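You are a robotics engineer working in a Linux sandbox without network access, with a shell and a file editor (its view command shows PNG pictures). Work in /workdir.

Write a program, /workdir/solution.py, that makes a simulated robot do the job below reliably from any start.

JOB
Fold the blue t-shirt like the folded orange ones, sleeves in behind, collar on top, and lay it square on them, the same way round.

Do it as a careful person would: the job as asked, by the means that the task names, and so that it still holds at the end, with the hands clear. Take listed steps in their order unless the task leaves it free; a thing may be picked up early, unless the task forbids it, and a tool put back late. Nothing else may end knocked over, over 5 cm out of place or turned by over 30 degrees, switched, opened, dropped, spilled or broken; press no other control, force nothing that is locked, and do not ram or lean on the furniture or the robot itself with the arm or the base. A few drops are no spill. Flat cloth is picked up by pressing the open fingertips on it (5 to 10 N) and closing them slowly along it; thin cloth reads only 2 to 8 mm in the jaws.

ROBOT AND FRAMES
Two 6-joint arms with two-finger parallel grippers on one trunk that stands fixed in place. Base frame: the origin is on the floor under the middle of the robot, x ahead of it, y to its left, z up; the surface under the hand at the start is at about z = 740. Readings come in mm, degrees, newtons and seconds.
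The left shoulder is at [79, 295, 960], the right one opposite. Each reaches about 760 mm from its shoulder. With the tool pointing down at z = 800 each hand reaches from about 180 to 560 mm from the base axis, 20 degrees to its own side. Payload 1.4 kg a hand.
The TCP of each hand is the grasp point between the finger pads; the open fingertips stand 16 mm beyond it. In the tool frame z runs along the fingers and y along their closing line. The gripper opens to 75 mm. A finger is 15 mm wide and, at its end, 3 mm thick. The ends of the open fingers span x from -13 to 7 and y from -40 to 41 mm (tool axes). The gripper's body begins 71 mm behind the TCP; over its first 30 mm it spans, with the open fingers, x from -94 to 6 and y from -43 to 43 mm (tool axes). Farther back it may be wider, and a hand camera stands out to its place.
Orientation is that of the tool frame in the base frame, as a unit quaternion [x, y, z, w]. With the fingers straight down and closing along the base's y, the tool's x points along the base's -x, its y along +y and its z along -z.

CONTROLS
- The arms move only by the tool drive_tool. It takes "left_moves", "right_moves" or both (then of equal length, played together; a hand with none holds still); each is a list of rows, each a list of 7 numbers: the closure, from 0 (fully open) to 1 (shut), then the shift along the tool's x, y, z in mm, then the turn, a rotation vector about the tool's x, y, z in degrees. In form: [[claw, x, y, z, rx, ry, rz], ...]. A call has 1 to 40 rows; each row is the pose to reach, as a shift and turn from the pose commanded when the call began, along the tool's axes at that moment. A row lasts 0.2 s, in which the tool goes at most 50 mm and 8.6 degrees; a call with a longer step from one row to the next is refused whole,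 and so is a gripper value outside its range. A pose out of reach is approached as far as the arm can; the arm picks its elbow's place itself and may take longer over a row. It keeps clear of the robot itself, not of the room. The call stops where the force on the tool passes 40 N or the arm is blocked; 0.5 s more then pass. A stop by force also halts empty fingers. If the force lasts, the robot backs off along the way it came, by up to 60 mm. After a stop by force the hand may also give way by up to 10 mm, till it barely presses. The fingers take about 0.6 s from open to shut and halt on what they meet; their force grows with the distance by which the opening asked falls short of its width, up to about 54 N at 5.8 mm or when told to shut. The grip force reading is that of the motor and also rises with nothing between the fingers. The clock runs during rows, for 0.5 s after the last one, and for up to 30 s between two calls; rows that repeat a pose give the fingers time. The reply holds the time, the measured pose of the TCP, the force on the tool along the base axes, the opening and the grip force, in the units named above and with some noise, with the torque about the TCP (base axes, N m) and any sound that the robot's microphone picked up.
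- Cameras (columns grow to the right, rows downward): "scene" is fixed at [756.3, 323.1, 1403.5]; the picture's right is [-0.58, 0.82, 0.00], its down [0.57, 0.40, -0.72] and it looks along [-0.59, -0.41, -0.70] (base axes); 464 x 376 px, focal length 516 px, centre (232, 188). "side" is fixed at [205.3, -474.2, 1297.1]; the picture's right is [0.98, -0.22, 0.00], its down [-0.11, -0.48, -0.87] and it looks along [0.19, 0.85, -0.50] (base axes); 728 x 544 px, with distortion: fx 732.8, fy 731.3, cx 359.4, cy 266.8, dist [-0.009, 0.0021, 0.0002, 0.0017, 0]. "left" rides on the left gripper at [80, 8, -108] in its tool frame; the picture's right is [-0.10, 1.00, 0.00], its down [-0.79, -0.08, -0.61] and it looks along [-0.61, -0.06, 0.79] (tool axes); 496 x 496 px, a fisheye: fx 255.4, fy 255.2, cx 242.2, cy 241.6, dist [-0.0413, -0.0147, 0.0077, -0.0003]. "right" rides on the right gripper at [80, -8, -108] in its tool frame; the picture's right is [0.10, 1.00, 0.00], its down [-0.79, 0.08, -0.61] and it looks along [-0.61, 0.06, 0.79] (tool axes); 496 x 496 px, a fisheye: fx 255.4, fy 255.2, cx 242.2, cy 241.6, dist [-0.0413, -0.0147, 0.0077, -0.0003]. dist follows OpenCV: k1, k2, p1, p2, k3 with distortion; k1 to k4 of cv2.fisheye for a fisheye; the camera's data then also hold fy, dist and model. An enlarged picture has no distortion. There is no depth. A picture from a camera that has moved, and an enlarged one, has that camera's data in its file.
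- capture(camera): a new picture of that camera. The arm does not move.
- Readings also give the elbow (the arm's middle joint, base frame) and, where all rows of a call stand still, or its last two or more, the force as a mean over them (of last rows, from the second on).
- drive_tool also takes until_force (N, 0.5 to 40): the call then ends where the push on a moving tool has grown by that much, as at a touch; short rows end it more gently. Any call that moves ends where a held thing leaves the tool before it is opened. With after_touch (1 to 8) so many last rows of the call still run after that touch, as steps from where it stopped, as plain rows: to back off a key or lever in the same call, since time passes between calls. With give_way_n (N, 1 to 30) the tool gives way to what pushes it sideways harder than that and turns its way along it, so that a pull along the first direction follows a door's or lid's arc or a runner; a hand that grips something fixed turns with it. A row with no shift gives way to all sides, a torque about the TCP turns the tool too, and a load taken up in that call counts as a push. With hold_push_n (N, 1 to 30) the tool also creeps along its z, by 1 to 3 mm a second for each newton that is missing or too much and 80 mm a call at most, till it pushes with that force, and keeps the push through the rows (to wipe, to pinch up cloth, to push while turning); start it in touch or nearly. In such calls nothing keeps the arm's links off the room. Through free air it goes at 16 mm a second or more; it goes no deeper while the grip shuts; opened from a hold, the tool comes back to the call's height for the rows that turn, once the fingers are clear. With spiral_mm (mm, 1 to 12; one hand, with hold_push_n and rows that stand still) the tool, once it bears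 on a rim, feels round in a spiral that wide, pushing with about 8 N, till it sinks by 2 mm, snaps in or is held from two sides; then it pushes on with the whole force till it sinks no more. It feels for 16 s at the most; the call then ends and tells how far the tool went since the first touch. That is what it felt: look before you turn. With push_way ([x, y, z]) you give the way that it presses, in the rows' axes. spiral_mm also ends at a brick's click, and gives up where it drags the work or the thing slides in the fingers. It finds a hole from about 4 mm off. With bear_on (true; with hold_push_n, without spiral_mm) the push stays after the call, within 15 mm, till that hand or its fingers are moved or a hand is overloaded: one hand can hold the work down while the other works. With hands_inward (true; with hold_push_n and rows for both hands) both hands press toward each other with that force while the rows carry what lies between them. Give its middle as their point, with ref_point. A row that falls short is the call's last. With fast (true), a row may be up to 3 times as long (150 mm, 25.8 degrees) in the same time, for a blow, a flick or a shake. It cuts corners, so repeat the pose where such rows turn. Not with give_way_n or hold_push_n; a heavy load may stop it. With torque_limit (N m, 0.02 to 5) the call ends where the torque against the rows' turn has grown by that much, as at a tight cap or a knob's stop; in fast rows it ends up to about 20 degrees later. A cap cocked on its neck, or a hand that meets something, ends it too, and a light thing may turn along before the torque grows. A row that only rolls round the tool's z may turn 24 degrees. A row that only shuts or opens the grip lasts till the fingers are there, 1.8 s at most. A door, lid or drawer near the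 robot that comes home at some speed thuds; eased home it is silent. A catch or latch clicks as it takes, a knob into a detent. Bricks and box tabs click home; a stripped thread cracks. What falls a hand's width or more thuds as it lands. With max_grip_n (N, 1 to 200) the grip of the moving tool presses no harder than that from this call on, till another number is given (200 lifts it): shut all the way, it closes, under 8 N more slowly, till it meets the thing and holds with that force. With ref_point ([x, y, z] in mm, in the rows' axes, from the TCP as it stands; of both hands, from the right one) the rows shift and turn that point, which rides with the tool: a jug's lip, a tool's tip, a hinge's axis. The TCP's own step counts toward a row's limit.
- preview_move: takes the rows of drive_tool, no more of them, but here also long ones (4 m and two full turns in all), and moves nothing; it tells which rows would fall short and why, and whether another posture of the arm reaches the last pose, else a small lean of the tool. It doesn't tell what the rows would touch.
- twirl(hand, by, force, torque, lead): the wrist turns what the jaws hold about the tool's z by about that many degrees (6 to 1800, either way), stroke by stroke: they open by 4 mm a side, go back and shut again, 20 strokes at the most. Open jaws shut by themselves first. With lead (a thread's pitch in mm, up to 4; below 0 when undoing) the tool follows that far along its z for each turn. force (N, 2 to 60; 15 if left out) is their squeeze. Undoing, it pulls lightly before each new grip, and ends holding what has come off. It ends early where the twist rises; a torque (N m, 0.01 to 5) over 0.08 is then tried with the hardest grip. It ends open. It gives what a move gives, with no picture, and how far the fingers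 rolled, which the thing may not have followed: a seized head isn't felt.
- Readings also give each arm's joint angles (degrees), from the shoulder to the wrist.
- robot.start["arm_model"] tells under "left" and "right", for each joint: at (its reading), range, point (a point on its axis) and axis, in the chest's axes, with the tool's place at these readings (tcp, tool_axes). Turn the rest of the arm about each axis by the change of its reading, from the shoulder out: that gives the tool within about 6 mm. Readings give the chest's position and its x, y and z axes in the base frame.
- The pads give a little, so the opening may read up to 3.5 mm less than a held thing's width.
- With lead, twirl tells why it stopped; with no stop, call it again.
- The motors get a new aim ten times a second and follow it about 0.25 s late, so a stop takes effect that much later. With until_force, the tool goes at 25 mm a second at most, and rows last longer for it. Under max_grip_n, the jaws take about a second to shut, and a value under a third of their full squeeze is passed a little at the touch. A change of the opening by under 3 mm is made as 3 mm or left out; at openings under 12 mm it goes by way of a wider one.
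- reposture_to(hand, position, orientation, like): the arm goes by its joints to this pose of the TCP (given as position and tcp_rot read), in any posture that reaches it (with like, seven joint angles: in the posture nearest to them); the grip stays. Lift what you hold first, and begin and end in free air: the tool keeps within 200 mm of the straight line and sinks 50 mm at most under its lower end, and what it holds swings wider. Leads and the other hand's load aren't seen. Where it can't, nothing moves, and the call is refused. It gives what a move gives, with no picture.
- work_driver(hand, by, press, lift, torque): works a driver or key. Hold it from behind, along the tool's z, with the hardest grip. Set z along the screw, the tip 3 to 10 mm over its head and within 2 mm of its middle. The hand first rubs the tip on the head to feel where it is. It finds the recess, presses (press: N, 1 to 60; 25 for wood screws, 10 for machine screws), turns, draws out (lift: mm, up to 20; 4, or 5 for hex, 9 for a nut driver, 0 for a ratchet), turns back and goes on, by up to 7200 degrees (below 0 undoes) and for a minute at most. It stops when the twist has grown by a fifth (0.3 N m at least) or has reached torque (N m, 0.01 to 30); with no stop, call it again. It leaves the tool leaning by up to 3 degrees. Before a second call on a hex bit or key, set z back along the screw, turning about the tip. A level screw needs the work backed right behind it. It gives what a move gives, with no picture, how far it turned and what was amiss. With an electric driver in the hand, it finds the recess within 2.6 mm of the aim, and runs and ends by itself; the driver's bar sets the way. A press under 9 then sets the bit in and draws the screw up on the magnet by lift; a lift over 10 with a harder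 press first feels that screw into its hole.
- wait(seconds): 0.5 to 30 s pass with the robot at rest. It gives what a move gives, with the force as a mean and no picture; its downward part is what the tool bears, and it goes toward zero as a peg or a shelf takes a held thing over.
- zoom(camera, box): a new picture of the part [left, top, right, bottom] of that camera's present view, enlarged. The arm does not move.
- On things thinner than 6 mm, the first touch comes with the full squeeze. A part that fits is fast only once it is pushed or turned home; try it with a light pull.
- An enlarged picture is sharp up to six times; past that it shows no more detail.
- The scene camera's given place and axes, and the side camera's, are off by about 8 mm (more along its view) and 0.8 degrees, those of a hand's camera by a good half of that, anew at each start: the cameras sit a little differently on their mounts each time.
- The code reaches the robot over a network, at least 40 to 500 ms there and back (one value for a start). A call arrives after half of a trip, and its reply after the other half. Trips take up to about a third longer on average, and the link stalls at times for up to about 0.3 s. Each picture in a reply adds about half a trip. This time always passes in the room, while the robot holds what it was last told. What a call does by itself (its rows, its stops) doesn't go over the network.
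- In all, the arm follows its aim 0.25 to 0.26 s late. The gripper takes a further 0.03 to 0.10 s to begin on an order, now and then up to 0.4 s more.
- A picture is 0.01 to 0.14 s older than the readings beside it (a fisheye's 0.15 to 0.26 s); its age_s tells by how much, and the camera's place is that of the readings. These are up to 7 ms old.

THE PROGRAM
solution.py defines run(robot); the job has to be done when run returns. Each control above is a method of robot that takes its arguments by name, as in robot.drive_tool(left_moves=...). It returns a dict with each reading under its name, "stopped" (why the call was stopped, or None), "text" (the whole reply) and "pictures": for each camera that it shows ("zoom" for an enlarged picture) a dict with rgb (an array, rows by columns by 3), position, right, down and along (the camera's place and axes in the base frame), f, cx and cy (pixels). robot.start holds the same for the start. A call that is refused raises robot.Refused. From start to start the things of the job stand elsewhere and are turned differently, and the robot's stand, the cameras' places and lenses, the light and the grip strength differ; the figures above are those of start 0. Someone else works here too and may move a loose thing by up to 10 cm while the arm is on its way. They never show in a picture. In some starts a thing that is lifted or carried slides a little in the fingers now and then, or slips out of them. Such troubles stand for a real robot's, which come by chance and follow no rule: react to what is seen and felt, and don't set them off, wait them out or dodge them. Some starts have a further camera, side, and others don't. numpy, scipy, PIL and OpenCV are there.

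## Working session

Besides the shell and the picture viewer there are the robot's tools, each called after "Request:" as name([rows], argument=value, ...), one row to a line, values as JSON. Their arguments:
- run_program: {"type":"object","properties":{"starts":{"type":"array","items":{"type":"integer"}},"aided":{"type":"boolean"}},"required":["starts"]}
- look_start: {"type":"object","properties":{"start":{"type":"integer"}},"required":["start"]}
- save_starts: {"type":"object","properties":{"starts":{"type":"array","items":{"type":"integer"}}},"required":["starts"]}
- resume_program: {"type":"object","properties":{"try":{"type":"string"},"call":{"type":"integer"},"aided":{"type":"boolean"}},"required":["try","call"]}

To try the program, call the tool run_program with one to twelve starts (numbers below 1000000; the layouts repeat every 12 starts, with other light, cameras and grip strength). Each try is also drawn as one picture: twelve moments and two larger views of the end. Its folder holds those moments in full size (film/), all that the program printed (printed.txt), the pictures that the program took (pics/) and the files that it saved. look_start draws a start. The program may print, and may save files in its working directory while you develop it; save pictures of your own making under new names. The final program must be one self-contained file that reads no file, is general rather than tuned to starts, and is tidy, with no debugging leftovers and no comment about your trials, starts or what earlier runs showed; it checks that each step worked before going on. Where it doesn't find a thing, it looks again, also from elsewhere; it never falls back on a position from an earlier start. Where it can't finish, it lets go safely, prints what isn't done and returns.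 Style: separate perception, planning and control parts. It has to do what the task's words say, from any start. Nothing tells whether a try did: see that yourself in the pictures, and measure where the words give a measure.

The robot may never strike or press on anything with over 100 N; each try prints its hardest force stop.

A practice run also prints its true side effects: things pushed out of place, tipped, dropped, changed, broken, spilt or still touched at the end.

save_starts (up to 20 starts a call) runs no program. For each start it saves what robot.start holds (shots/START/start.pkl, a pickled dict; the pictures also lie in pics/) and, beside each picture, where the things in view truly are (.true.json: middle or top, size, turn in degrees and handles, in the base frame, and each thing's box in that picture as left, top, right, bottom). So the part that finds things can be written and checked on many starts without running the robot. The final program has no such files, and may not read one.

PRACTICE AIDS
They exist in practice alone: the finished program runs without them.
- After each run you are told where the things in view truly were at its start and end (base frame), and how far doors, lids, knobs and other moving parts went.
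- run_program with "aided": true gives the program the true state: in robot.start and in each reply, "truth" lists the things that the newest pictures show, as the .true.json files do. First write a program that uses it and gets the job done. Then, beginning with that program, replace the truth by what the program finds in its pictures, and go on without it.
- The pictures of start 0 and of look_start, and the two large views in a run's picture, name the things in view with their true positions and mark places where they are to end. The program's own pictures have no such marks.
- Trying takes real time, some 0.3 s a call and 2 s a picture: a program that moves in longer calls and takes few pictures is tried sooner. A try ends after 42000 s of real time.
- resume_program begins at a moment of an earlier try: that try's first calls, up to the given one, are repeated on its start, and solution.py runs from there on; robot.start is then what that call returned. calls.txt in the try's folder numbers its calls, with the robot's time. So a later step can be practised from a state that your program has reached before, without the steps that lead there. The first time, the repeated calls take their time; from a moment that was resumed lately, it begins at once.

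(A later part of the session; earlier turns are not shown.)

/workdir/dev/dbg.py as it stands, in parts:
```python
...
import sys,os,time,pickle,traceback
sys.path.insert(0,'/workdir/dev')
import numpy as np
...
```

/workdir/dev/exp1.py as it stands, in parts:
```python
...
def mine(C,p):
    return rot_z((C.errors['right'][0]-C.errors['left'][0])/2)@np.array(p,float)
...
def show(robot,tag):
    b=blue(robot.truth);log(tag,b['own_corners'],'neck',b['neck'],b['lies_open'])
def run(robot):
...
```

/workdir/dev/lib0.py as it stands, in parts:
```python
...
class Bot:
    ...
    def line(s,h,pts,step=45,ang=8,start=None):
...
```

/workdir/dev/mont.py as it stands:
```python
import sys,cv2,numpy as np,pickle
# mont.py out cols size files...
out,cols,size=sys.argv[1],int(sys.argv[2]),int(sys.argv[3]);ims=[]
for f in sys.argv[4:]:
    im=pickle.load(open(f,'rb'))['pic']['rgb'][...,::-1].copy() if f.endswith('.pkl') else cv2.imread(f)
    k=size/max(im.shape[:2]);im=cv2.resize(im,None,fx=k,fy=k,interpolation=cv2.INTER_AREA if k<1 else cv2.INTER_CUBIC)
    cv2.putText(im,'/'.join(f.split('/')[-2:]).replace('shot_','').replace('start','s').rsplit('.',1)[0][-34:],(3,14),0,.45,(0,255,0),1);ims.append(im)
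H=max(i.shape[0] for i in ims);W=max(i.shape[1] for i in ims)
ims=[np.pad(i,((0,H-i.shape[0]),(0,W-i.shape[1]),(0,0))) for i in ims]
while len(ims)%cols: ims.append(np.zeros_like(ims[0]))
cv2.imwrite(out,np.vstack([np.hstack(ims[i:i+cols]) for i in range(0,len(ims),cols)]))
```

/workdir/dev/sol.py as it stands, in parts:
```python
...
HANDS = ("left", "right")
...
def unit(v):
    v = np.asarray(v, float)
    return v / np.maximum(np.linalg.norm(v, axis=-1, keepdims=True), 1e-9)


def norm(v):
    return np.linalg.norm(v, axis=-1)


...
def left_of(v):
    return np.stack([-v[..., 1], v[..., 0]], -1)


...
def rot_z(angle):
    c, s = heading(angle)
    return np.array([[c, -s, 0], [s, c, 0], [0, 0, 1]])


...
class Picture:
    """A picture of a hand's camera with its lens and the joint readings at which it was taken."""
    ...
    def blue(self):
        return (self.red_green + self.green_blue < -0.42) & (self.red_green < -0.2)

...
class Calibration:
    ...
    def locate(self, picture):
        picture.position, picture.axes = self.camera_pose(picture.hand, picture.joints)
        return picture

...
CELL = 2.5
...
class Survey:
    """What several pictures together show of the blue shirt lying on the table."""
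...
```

View /tmp/m1.png

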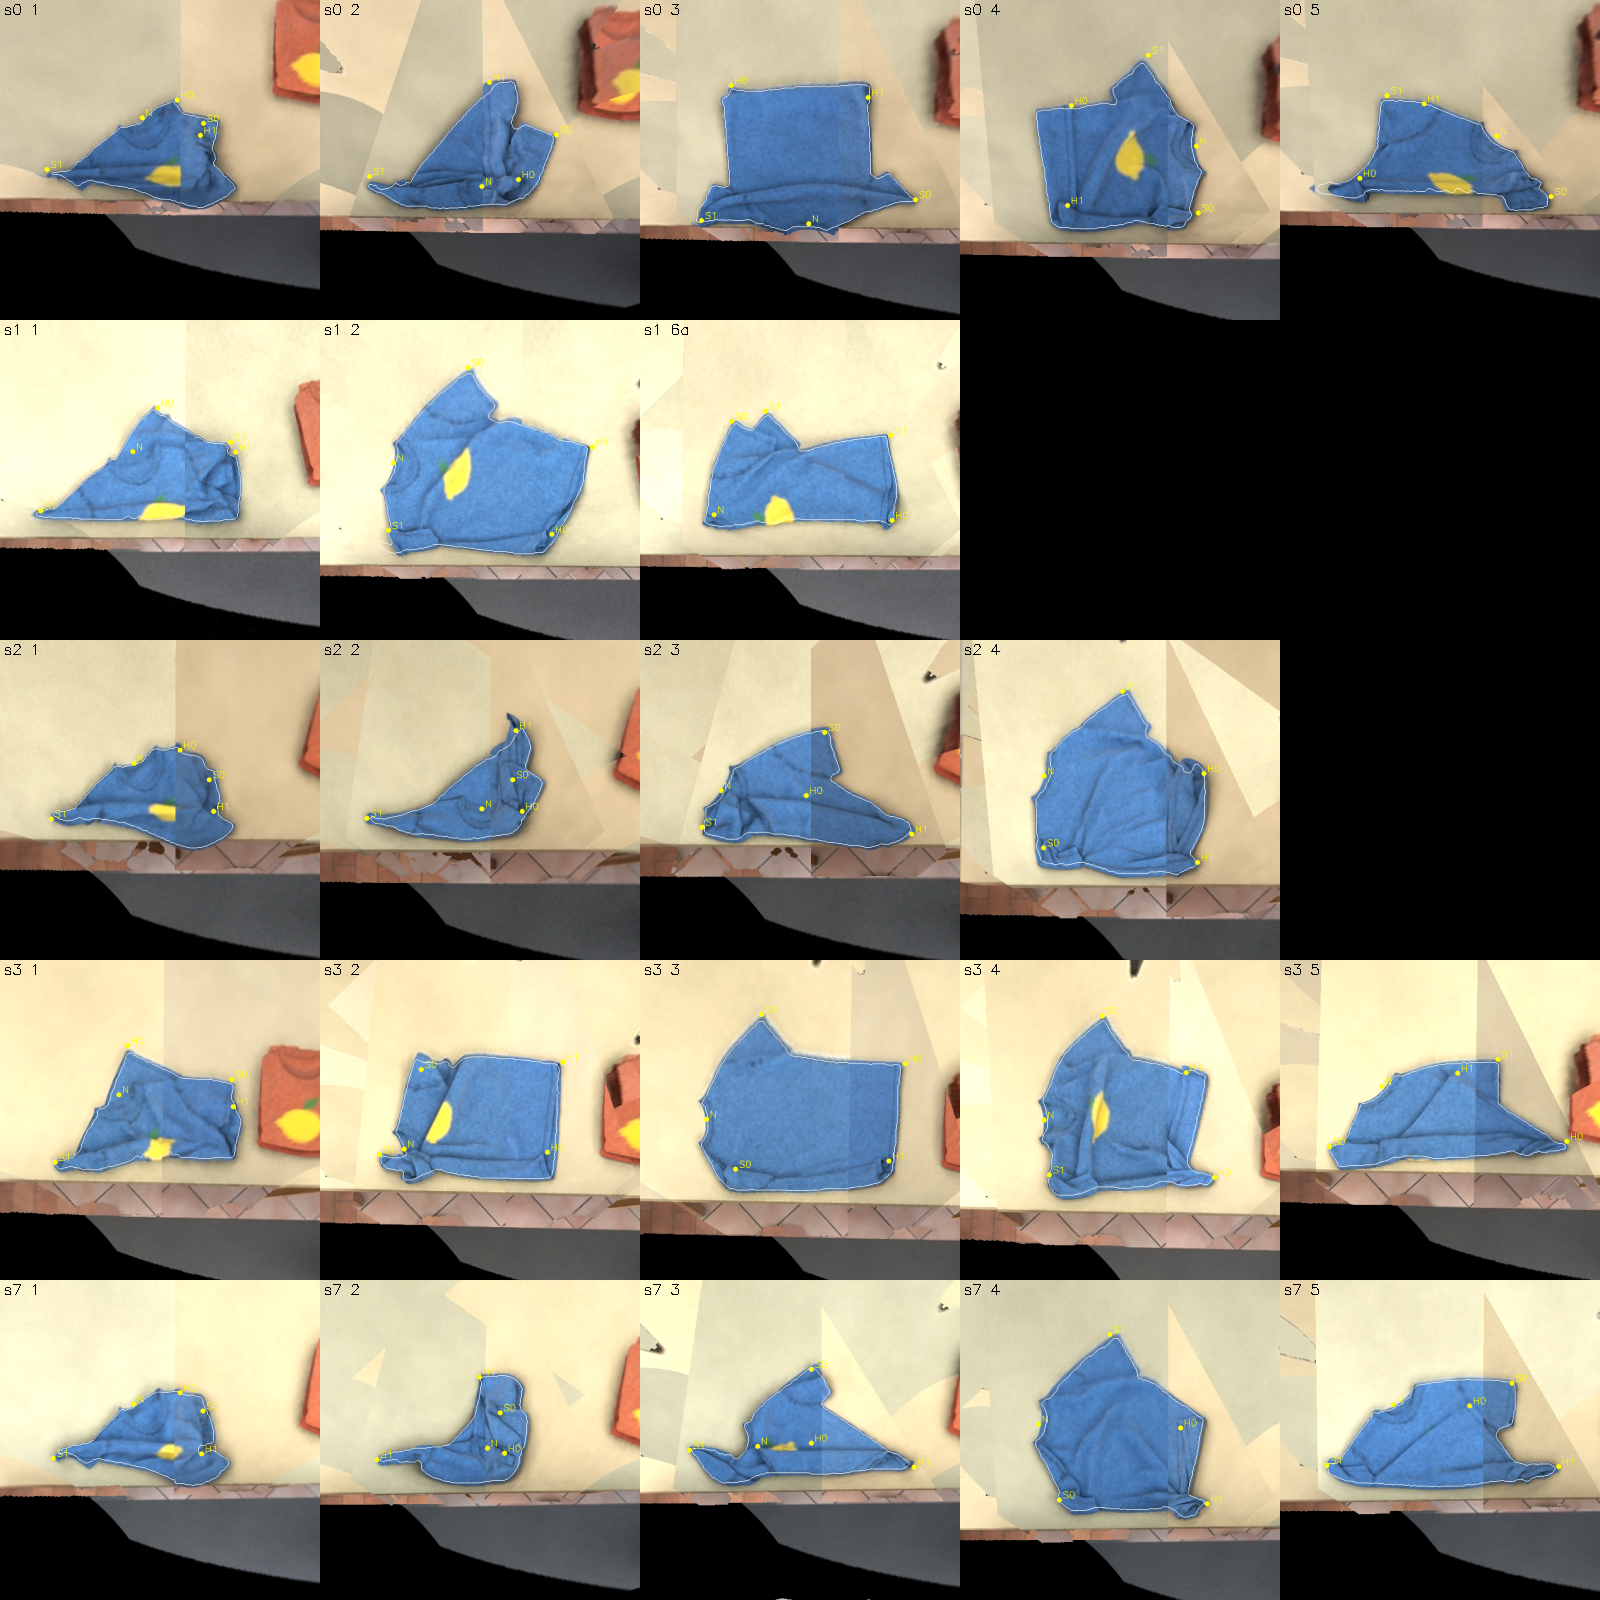

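View /tmp/m2.png

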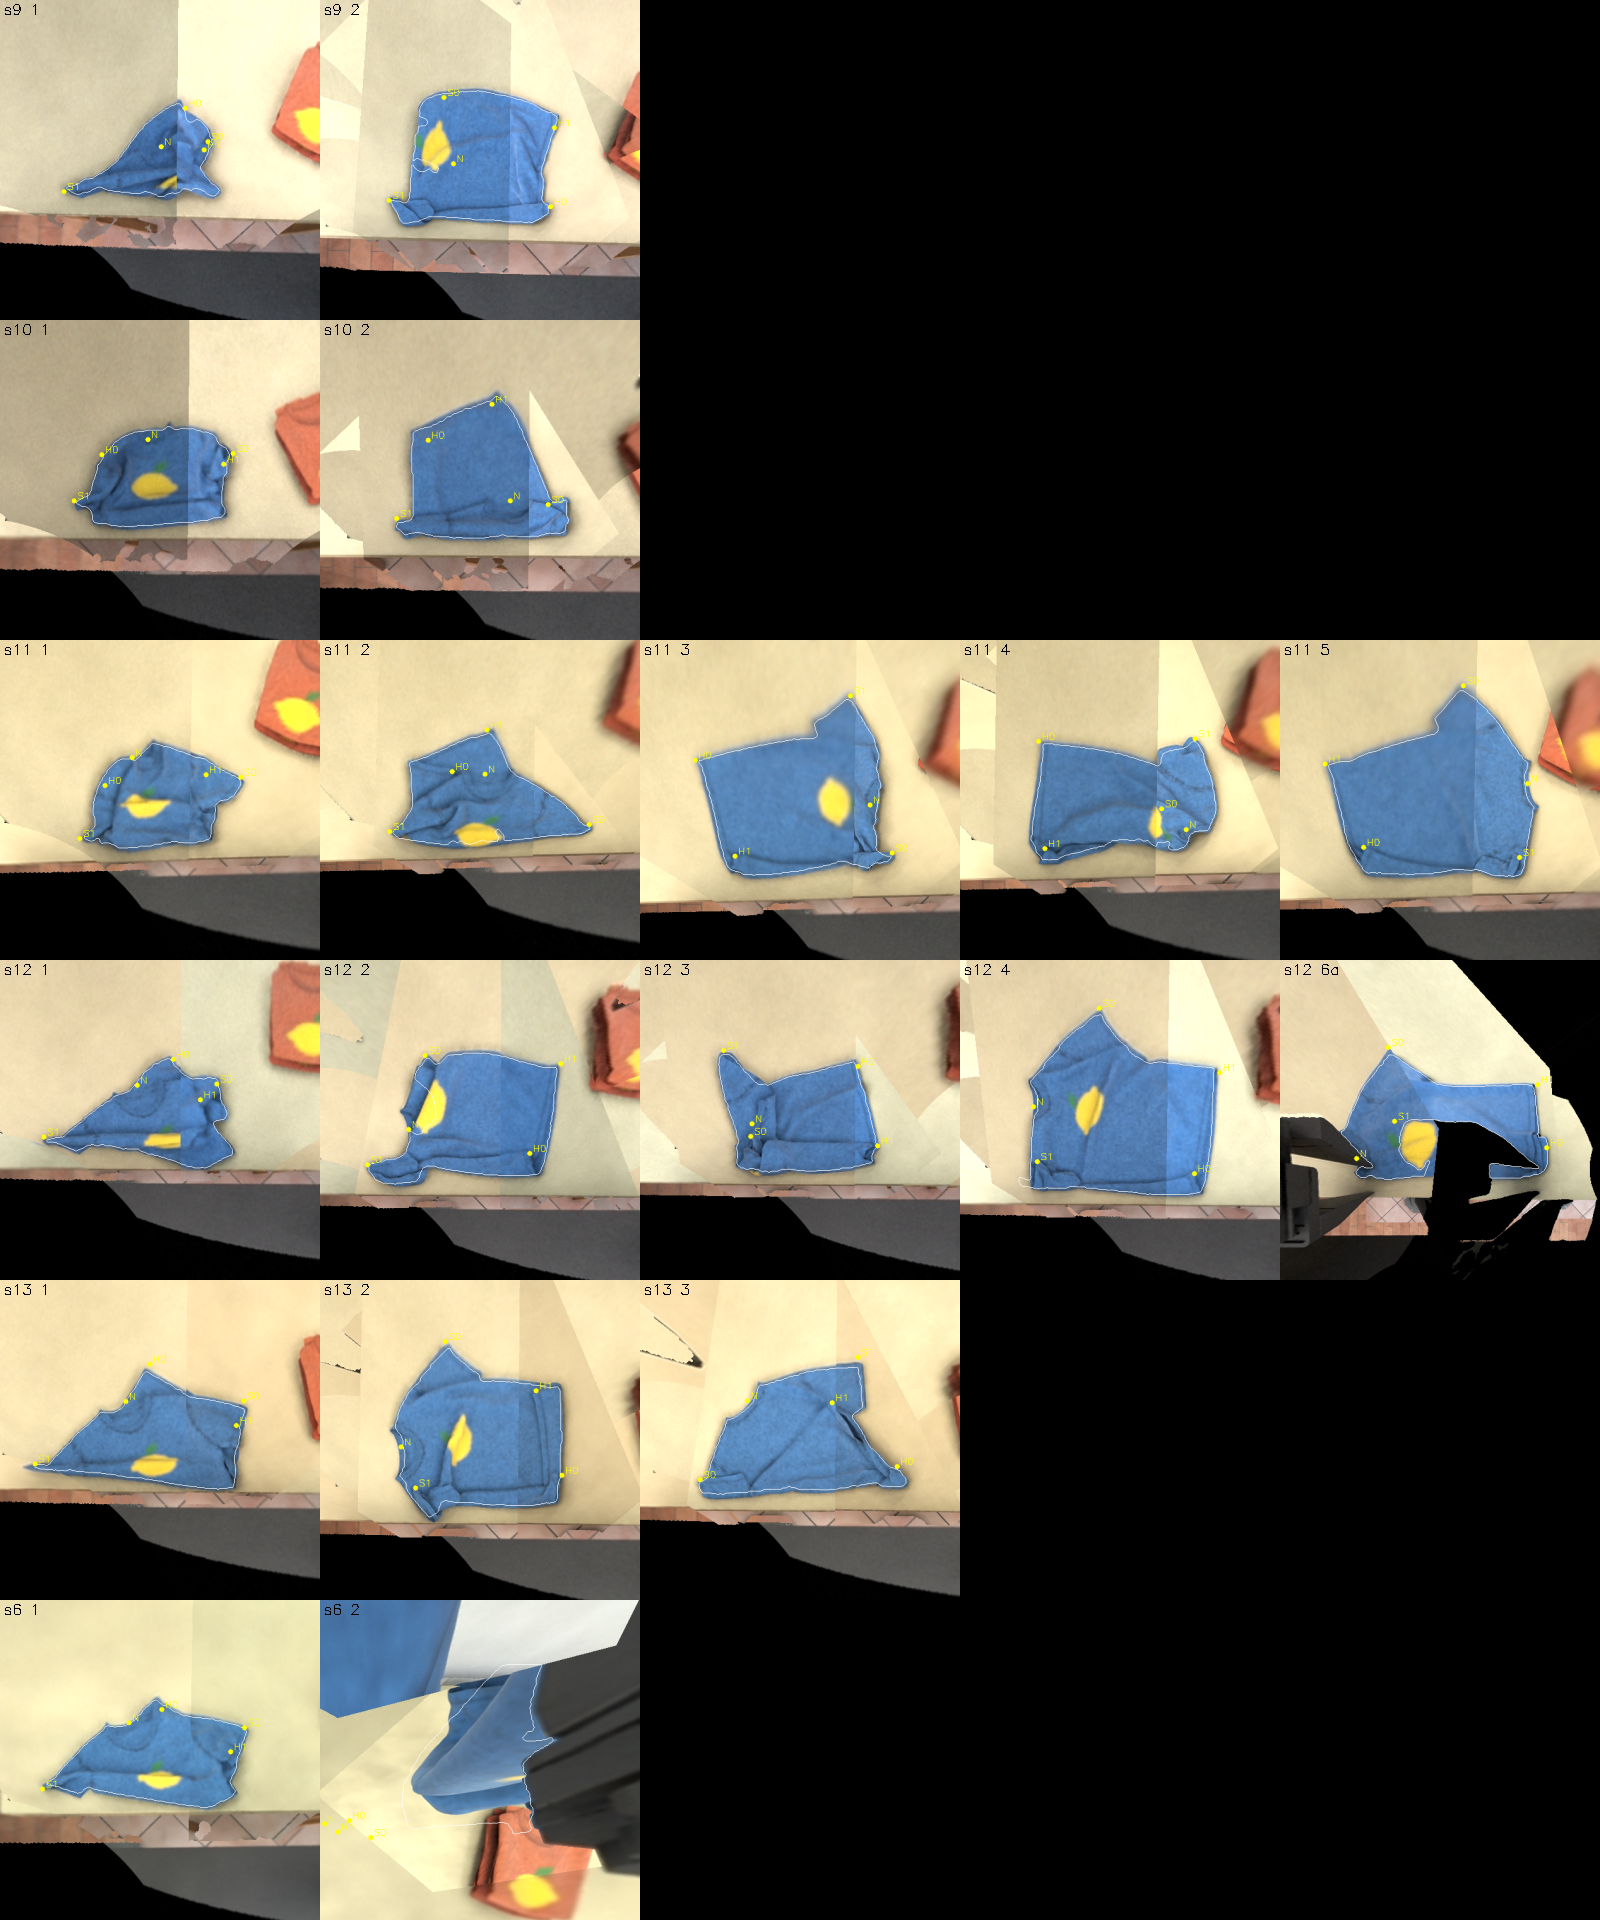

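```bash
cd /workdir; ls runs/009_start3/*.pkl | tail -42 | tr '\n' ' '; python3 dev/mont.py /tmp/m1.png 3 600 runs/009_start3/top_3.png runs/009_start11/top_5.png runs/009_start11/top_3.png runs/009_start12/top_4.png runs/009_start1/top_2.png runs/009_start1/top_6a.png; python3 dev/mont.py /tmp/m2.png 3 600 $(ls runs/009_start3/shot*scene.pkl | sed -n 2p) $(ls runs/009_start11/shot*scene.pkl | sed -n '2p;4p') $(ls runs/009_start12/shot*scene.pkl | sed -n 3p) $(ls runs/009_start1/shot*scene.pkl); grep -A2 -B1 "TEXT" runs/009_start6/log.txt | cut -c1-420 | tail -8; grep TEXT runs/009_start12/log.txt | cut -c1-500
```

```text
runs/009_start3/cal.pkl runs/009_start3/calls.pkl runs/009_start3/shot_002_left.pkl runs/009_start3/shot_003_right.pkl runs/009_start3/shot_005_left.pkl runs/009_start3/shot_006_right.pkl runs/009_start3/shot_008_left.pkl runs/009_start3/shot_009_right.pkl runs/009_start3/shot_011_left.pkl runs/009_start3/shot_012_right.pkl runs/009_start3/shot_014_left.pkl runs/009_start3/shot_015_right.pkl runs/009_start3/shot_017_left.pkl runs/009_start3/shot_018_right.pkl runs/009_start3/shot_020_left.pkl runs/009_start3/shot_021_right.pkl runs/009_start3/shot_029_left.pkl runs/009_start3/shot_030_right.pkl runs/009_start3/shot_037_left.pkl runs/009_start3/shot_038_right.pkl runs/009_start3/shot_039_left_z.pkl runs/009_start3/shot_040_right_z.pkl runs/009_start3/shot_041_scene.pkl runs/009_start3/shot_048_left.pkl runs/009_start3/shot_049_right.pkl runs/009_start3/shot_050_left_z.pkl runs/009_start3/shot_051_right_z.pkl runs/009_start3/shot_052_scene.pkl runs/009_start3/shot_057_left.pkl runs/009_start3/shot_058_right.pkl runs/009_start3/shot_059_left_z.pkl runs/009_start3/shot_060_right_z.pkl runs/009_start3/shot_061_scene.pkl runs/009_start3/shot_068_left.pkl runs/009_start3/shot_069_right.pkl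 runs/009_start3/shot_070_left_z.pkl runs/009_start3/shot_071_right_z.pkl runs/009_start3/shot_072_scene.pkl #34 drive_tool t=50.6 real=46/639 rows=40 {'fast': True} L [632, 249, 1265] F[-7, 1, -7] w4.3 R [635, -59, 1274] F[-3, 1, -2] w4.1 
    TEXT right hand out of reach, approached as far as the arm can: row 4 (row 4: the arm is stretched; short by 13.0 mm and 2.0 degrees)
#35 capture left real=3
#36 capture right real=4
    TEXT left hand out of reach, approached as far as the arm can: row 38 (row 38: the arm would meet the robot's body; short by 16.0 mm and 0.0 degrees) | right hand out of reach, approached as far as the arm can: row 38 (row 38: the arm would meet the robot's body; short by 16.0 mm and 0.0 degrees) | stops so far: 1 | stopped in row 38 (left hand): the arm was blocked (arm near the robot's body); the com
```

View /tmp/m1.png

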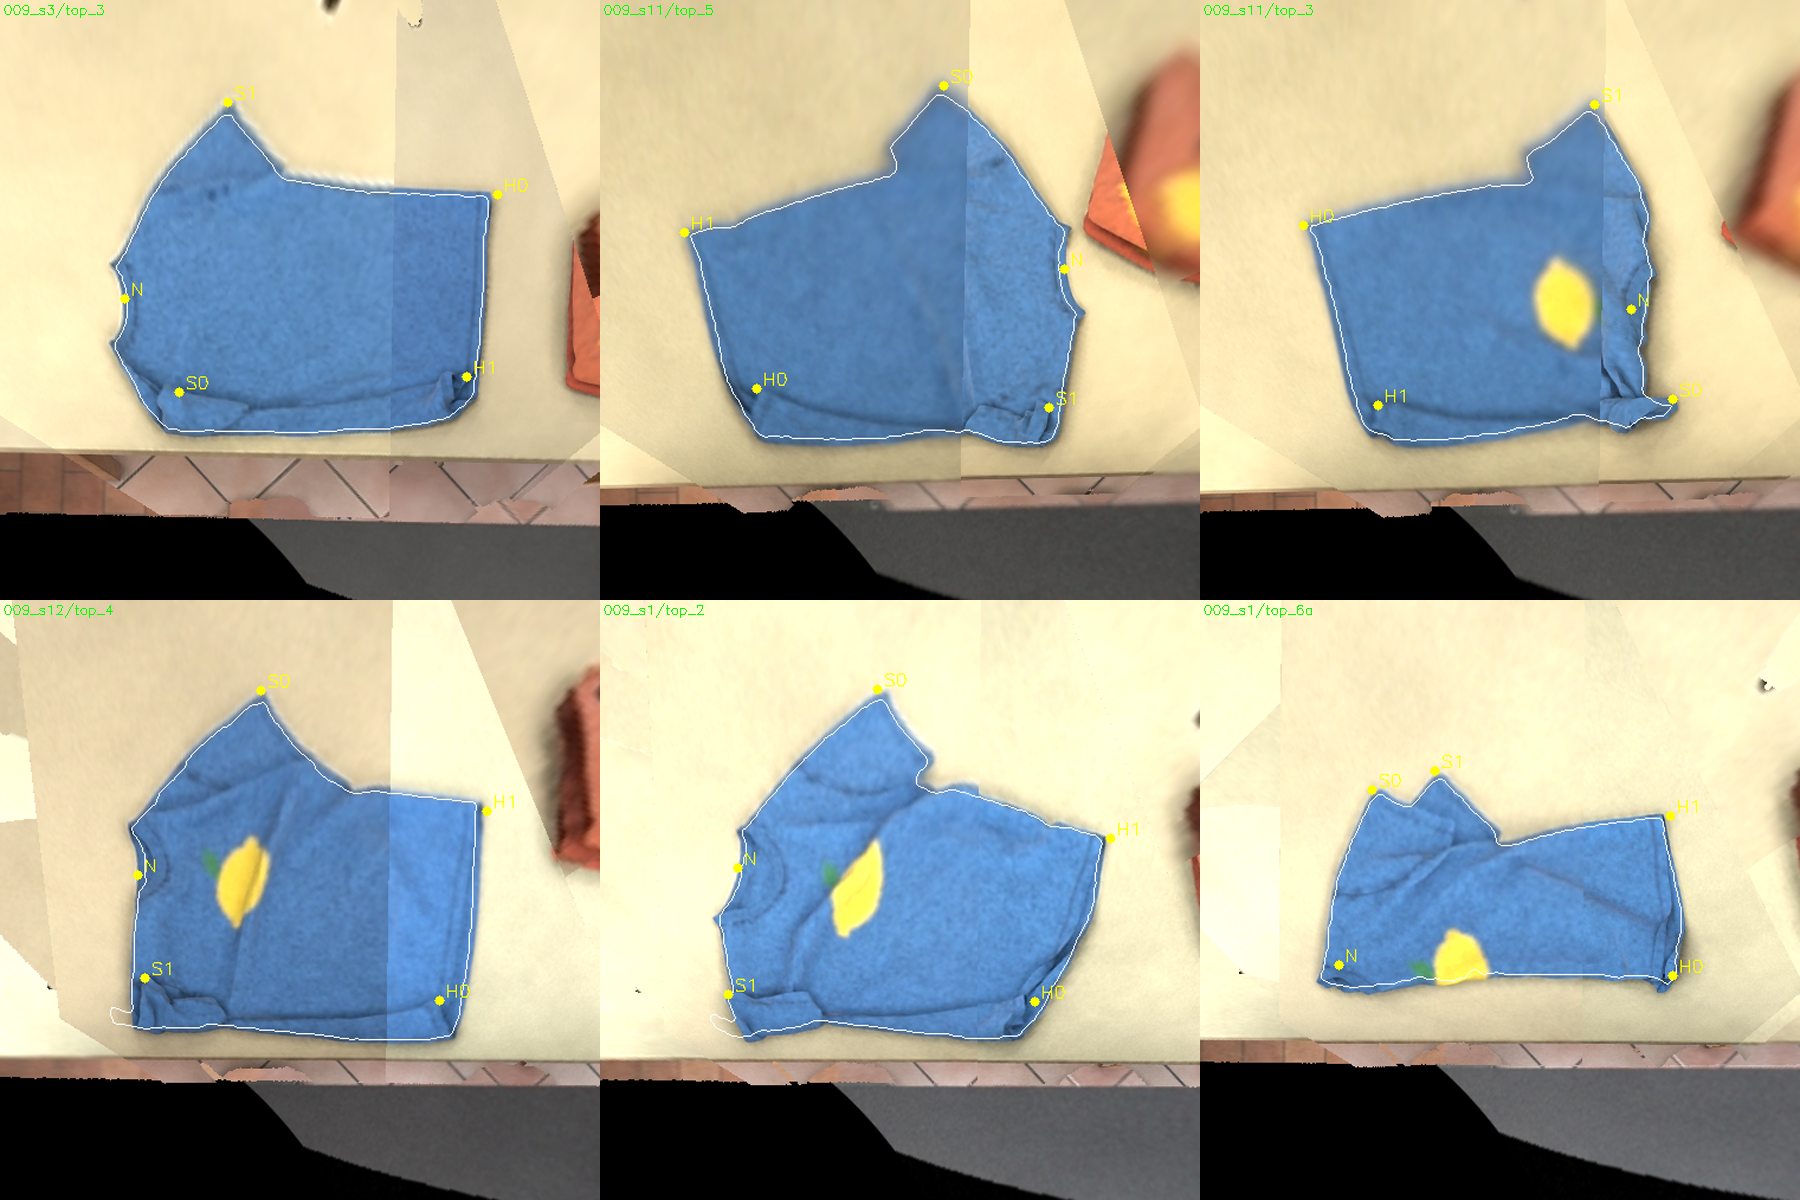

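View /tmp/m2.png

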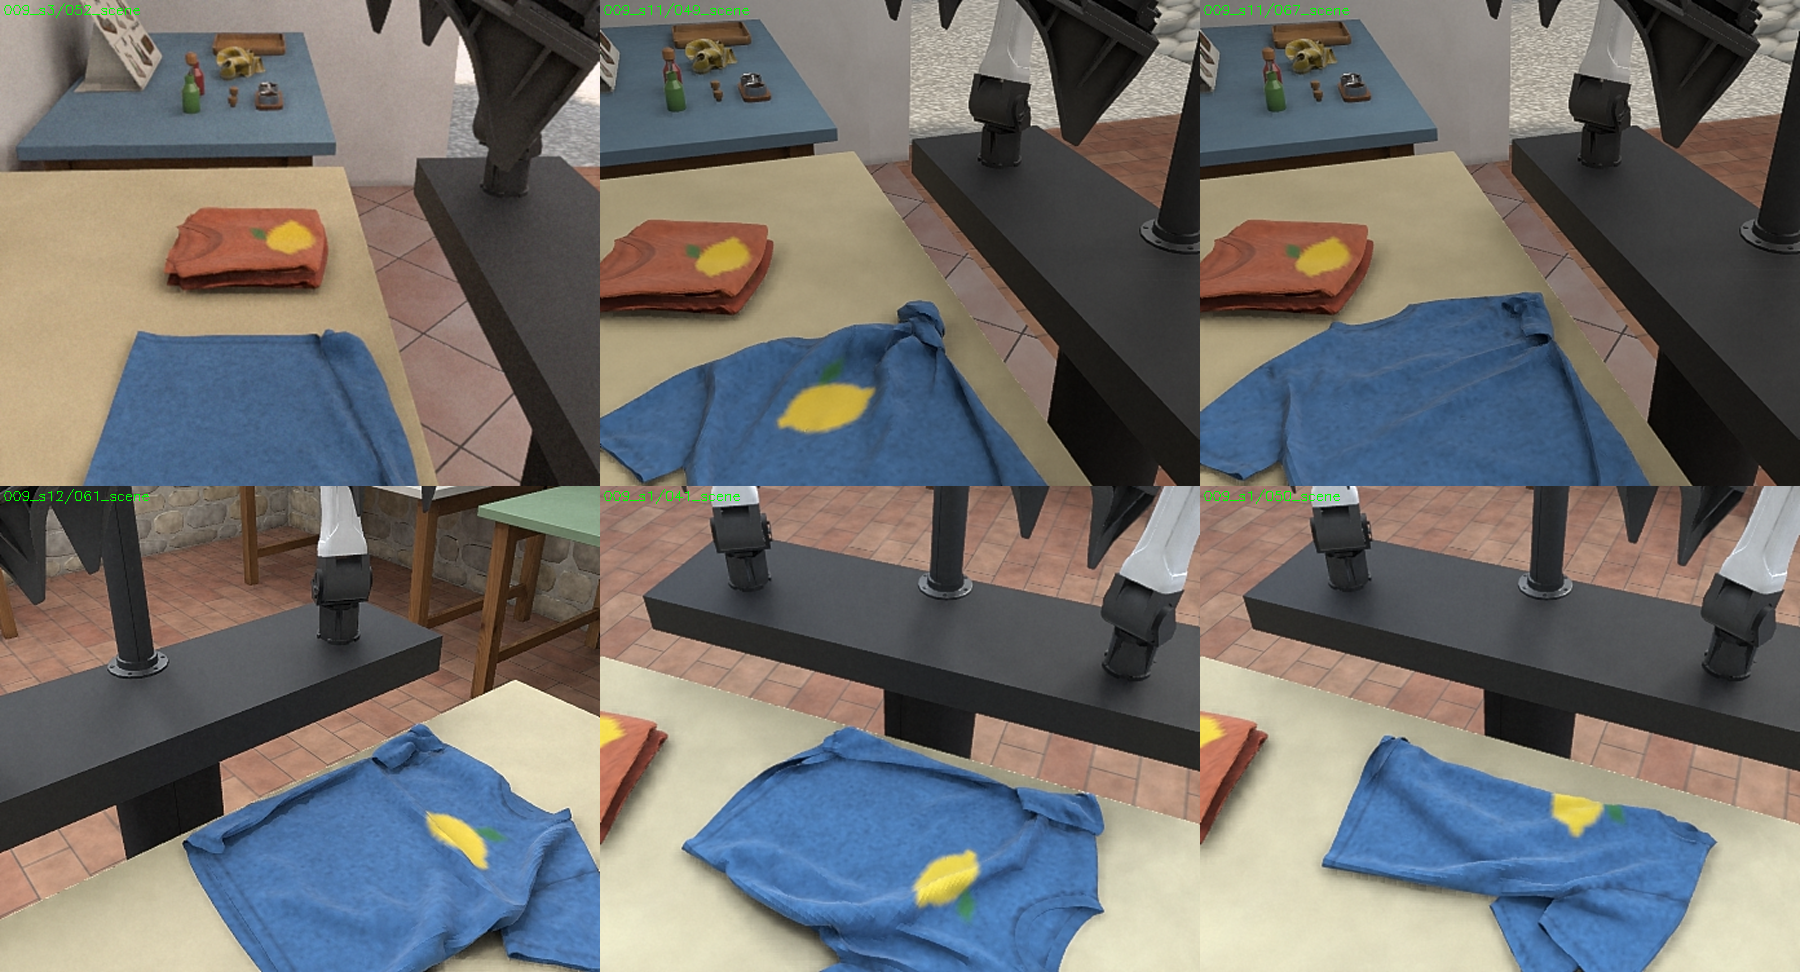

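```bash
cd /workdir
cat > dev/states.py <<'E'
"""collects the surveyed states of earlier runs: (name, pictures, calibration, truth)"""
import sys,glob;sys.path.insert(0,'/workdir/dev')
from dbg import *
from sol import *
from exp1 import mine
def load(run):
    C=pickle.load(open(f'/workdir/runs/{run}/cal.pkl','rb'));G=[]
    for f in sorted(glob.glob(f'/workdir/runs/{run}/shot_*.pkl')):
        d=pickle.load(open(f,'rb'))
        if d['cam'] not in HANDS or int(f.split('shot_')[1][:3])<19: continue
        p=C.locate(Picture(d['cam'],d['pic'],np.delete(np.array(d['read'][d['cam']+'_joint angles']),2)))
        if not G or G[-1]['t']!=d['read']['time_s']: G.append({'t':d['read']['time_s'],'pics':[],'truth':None})
        G[-1]['pics'].append(p);G[-1]['truth']=blue(d['truth']) or G[-1]['truth']
    return C,G
E
python3 - <<'E'
import sys;sys.path.insert(0,'/workdir/dev')
from states import *
im=np.full((620*2,680*2,3),255,np.uint8);T=lambda P:(np.c_[P[:,0]+340,560-P[:,1]]*2).astype(np.int32)
for x in range(-300,301,50): cv2.line(im,*map(tuple,T(np.array([[x,-50],[x,550]])).tolist()),(220,220,220));cv2.putText(im,str(x),tuple(T(np.array([[x,-40]]))[0].tolist()),0,.5,(0,0,0))
for y in range(0,551,50): cv2.line(im,*map(tuple,T(np.array([[-330,y],[330,y]])).tolist()),(220,220,220));cv2.putText(im,str(y),tuple(T(np.array([[-335,y]]))[0].tolist()),0,.5,(0,0,0))
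for (run,k,hi),col in zip((('009_start3',3,0),('009_start11',5,1),('009_start11',3,0),('009_start12',4,1),('009_start13',2,1)),((255,0,0),(0,0,255),(0,160,0),(200,0,200),(0,170,220))):
    C,G=load(run);g=G[k];S=Survey([p for p in g['pics'] if p.fisheye is None],C.table);b=g['truth']
    own=np.array([mine(C,p)[:2] for p in b['own_corners']]);N=mine(C,b['neck'])[:2];H=own[hi]
    d=norm(N-H);L=np.sqrt(d*d-174**2);print(run,k,'neck-hem corner',d,'L',L,'hem-sleeve',norm(own[3-hi]-H),'neck-sleeve',norm(own[3-hi]-N),S.area, S.print.sum()*CELL**2)
    sg=np.sign(left_of(N-H)@(S.centre-H));sg=1 if run!='x' else 1
    best=None
    for sg in(1,-1):
        v=rot_z(sg*np.degrees(np.arctan2(174,L)))[:2,:2]@unit(N-H);u=-left_of(v)*-sg;o=N-L*v
        c=abs((S.centre-o)@u)
        if best is None or c<best[0]: best=c,u,v,o
    _,u,v,o=best;u=u*np.sign((H-o)@u);F=lambda P:np.c_[(P-o)@u,(P-o)@v]
    cv2.polylines(im,[T(F(S.outline))],True,col,1)
    for p in T(F(np.vstack([own,N]))): cv2.circle(im,tuple(p.tolist()),4,col,-1)
    if S.print.any(): print('print',F(S.grid.points[S.print]).mean(0),F(S.grid.points[S.print]).min(0),F(S.grid.points[S.print]).max(0))
cv2.imwrite('/tmp/a.png',im)
E
```

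```text
009_start3 3 neck-hem corner 490.2448367907611 L 458.32739390091007 hem-sleeve 361.21184919656224 neck-sleeve 281.31477031965454 142250.0 0.0
009_start11 5 neck-hem corner 483.25562593724663 L 450.84365360954126 hem-sleeve 377.6559280615094 neck-sleeve 278.5677655436824 147525.0 0.0
009_start11 3 neck-hem corner 428.4448622635123 L 391.5213914973229 hem-sleeve 399.6248240537617 neck-sleeve 263.2128416320146 127062.5 6943.75
print [ 19.7 315.5] [-30.4 271.8] [ 77.8 376.8]
009_start12 4 neck-hem corner 449.11691128257456 L 414.04106076571674 hem-sleeve 324.7214190656354 neck-sleeve 280.41754581338165 142800.0 5468.75
print [ 23.7 291.4] [-32.9 255.9] [ 74.5 343.3]
009_start13 2 neck-hem corner 347.9683893689195 L 301.34033915159773 hem-sleeve 246.0081299469593 neck-sleeve 272.41512439657237 117725.0 6287.5
print [ 33.5 174.8] [-22.8 136.8] [ 91.  216.9]
```

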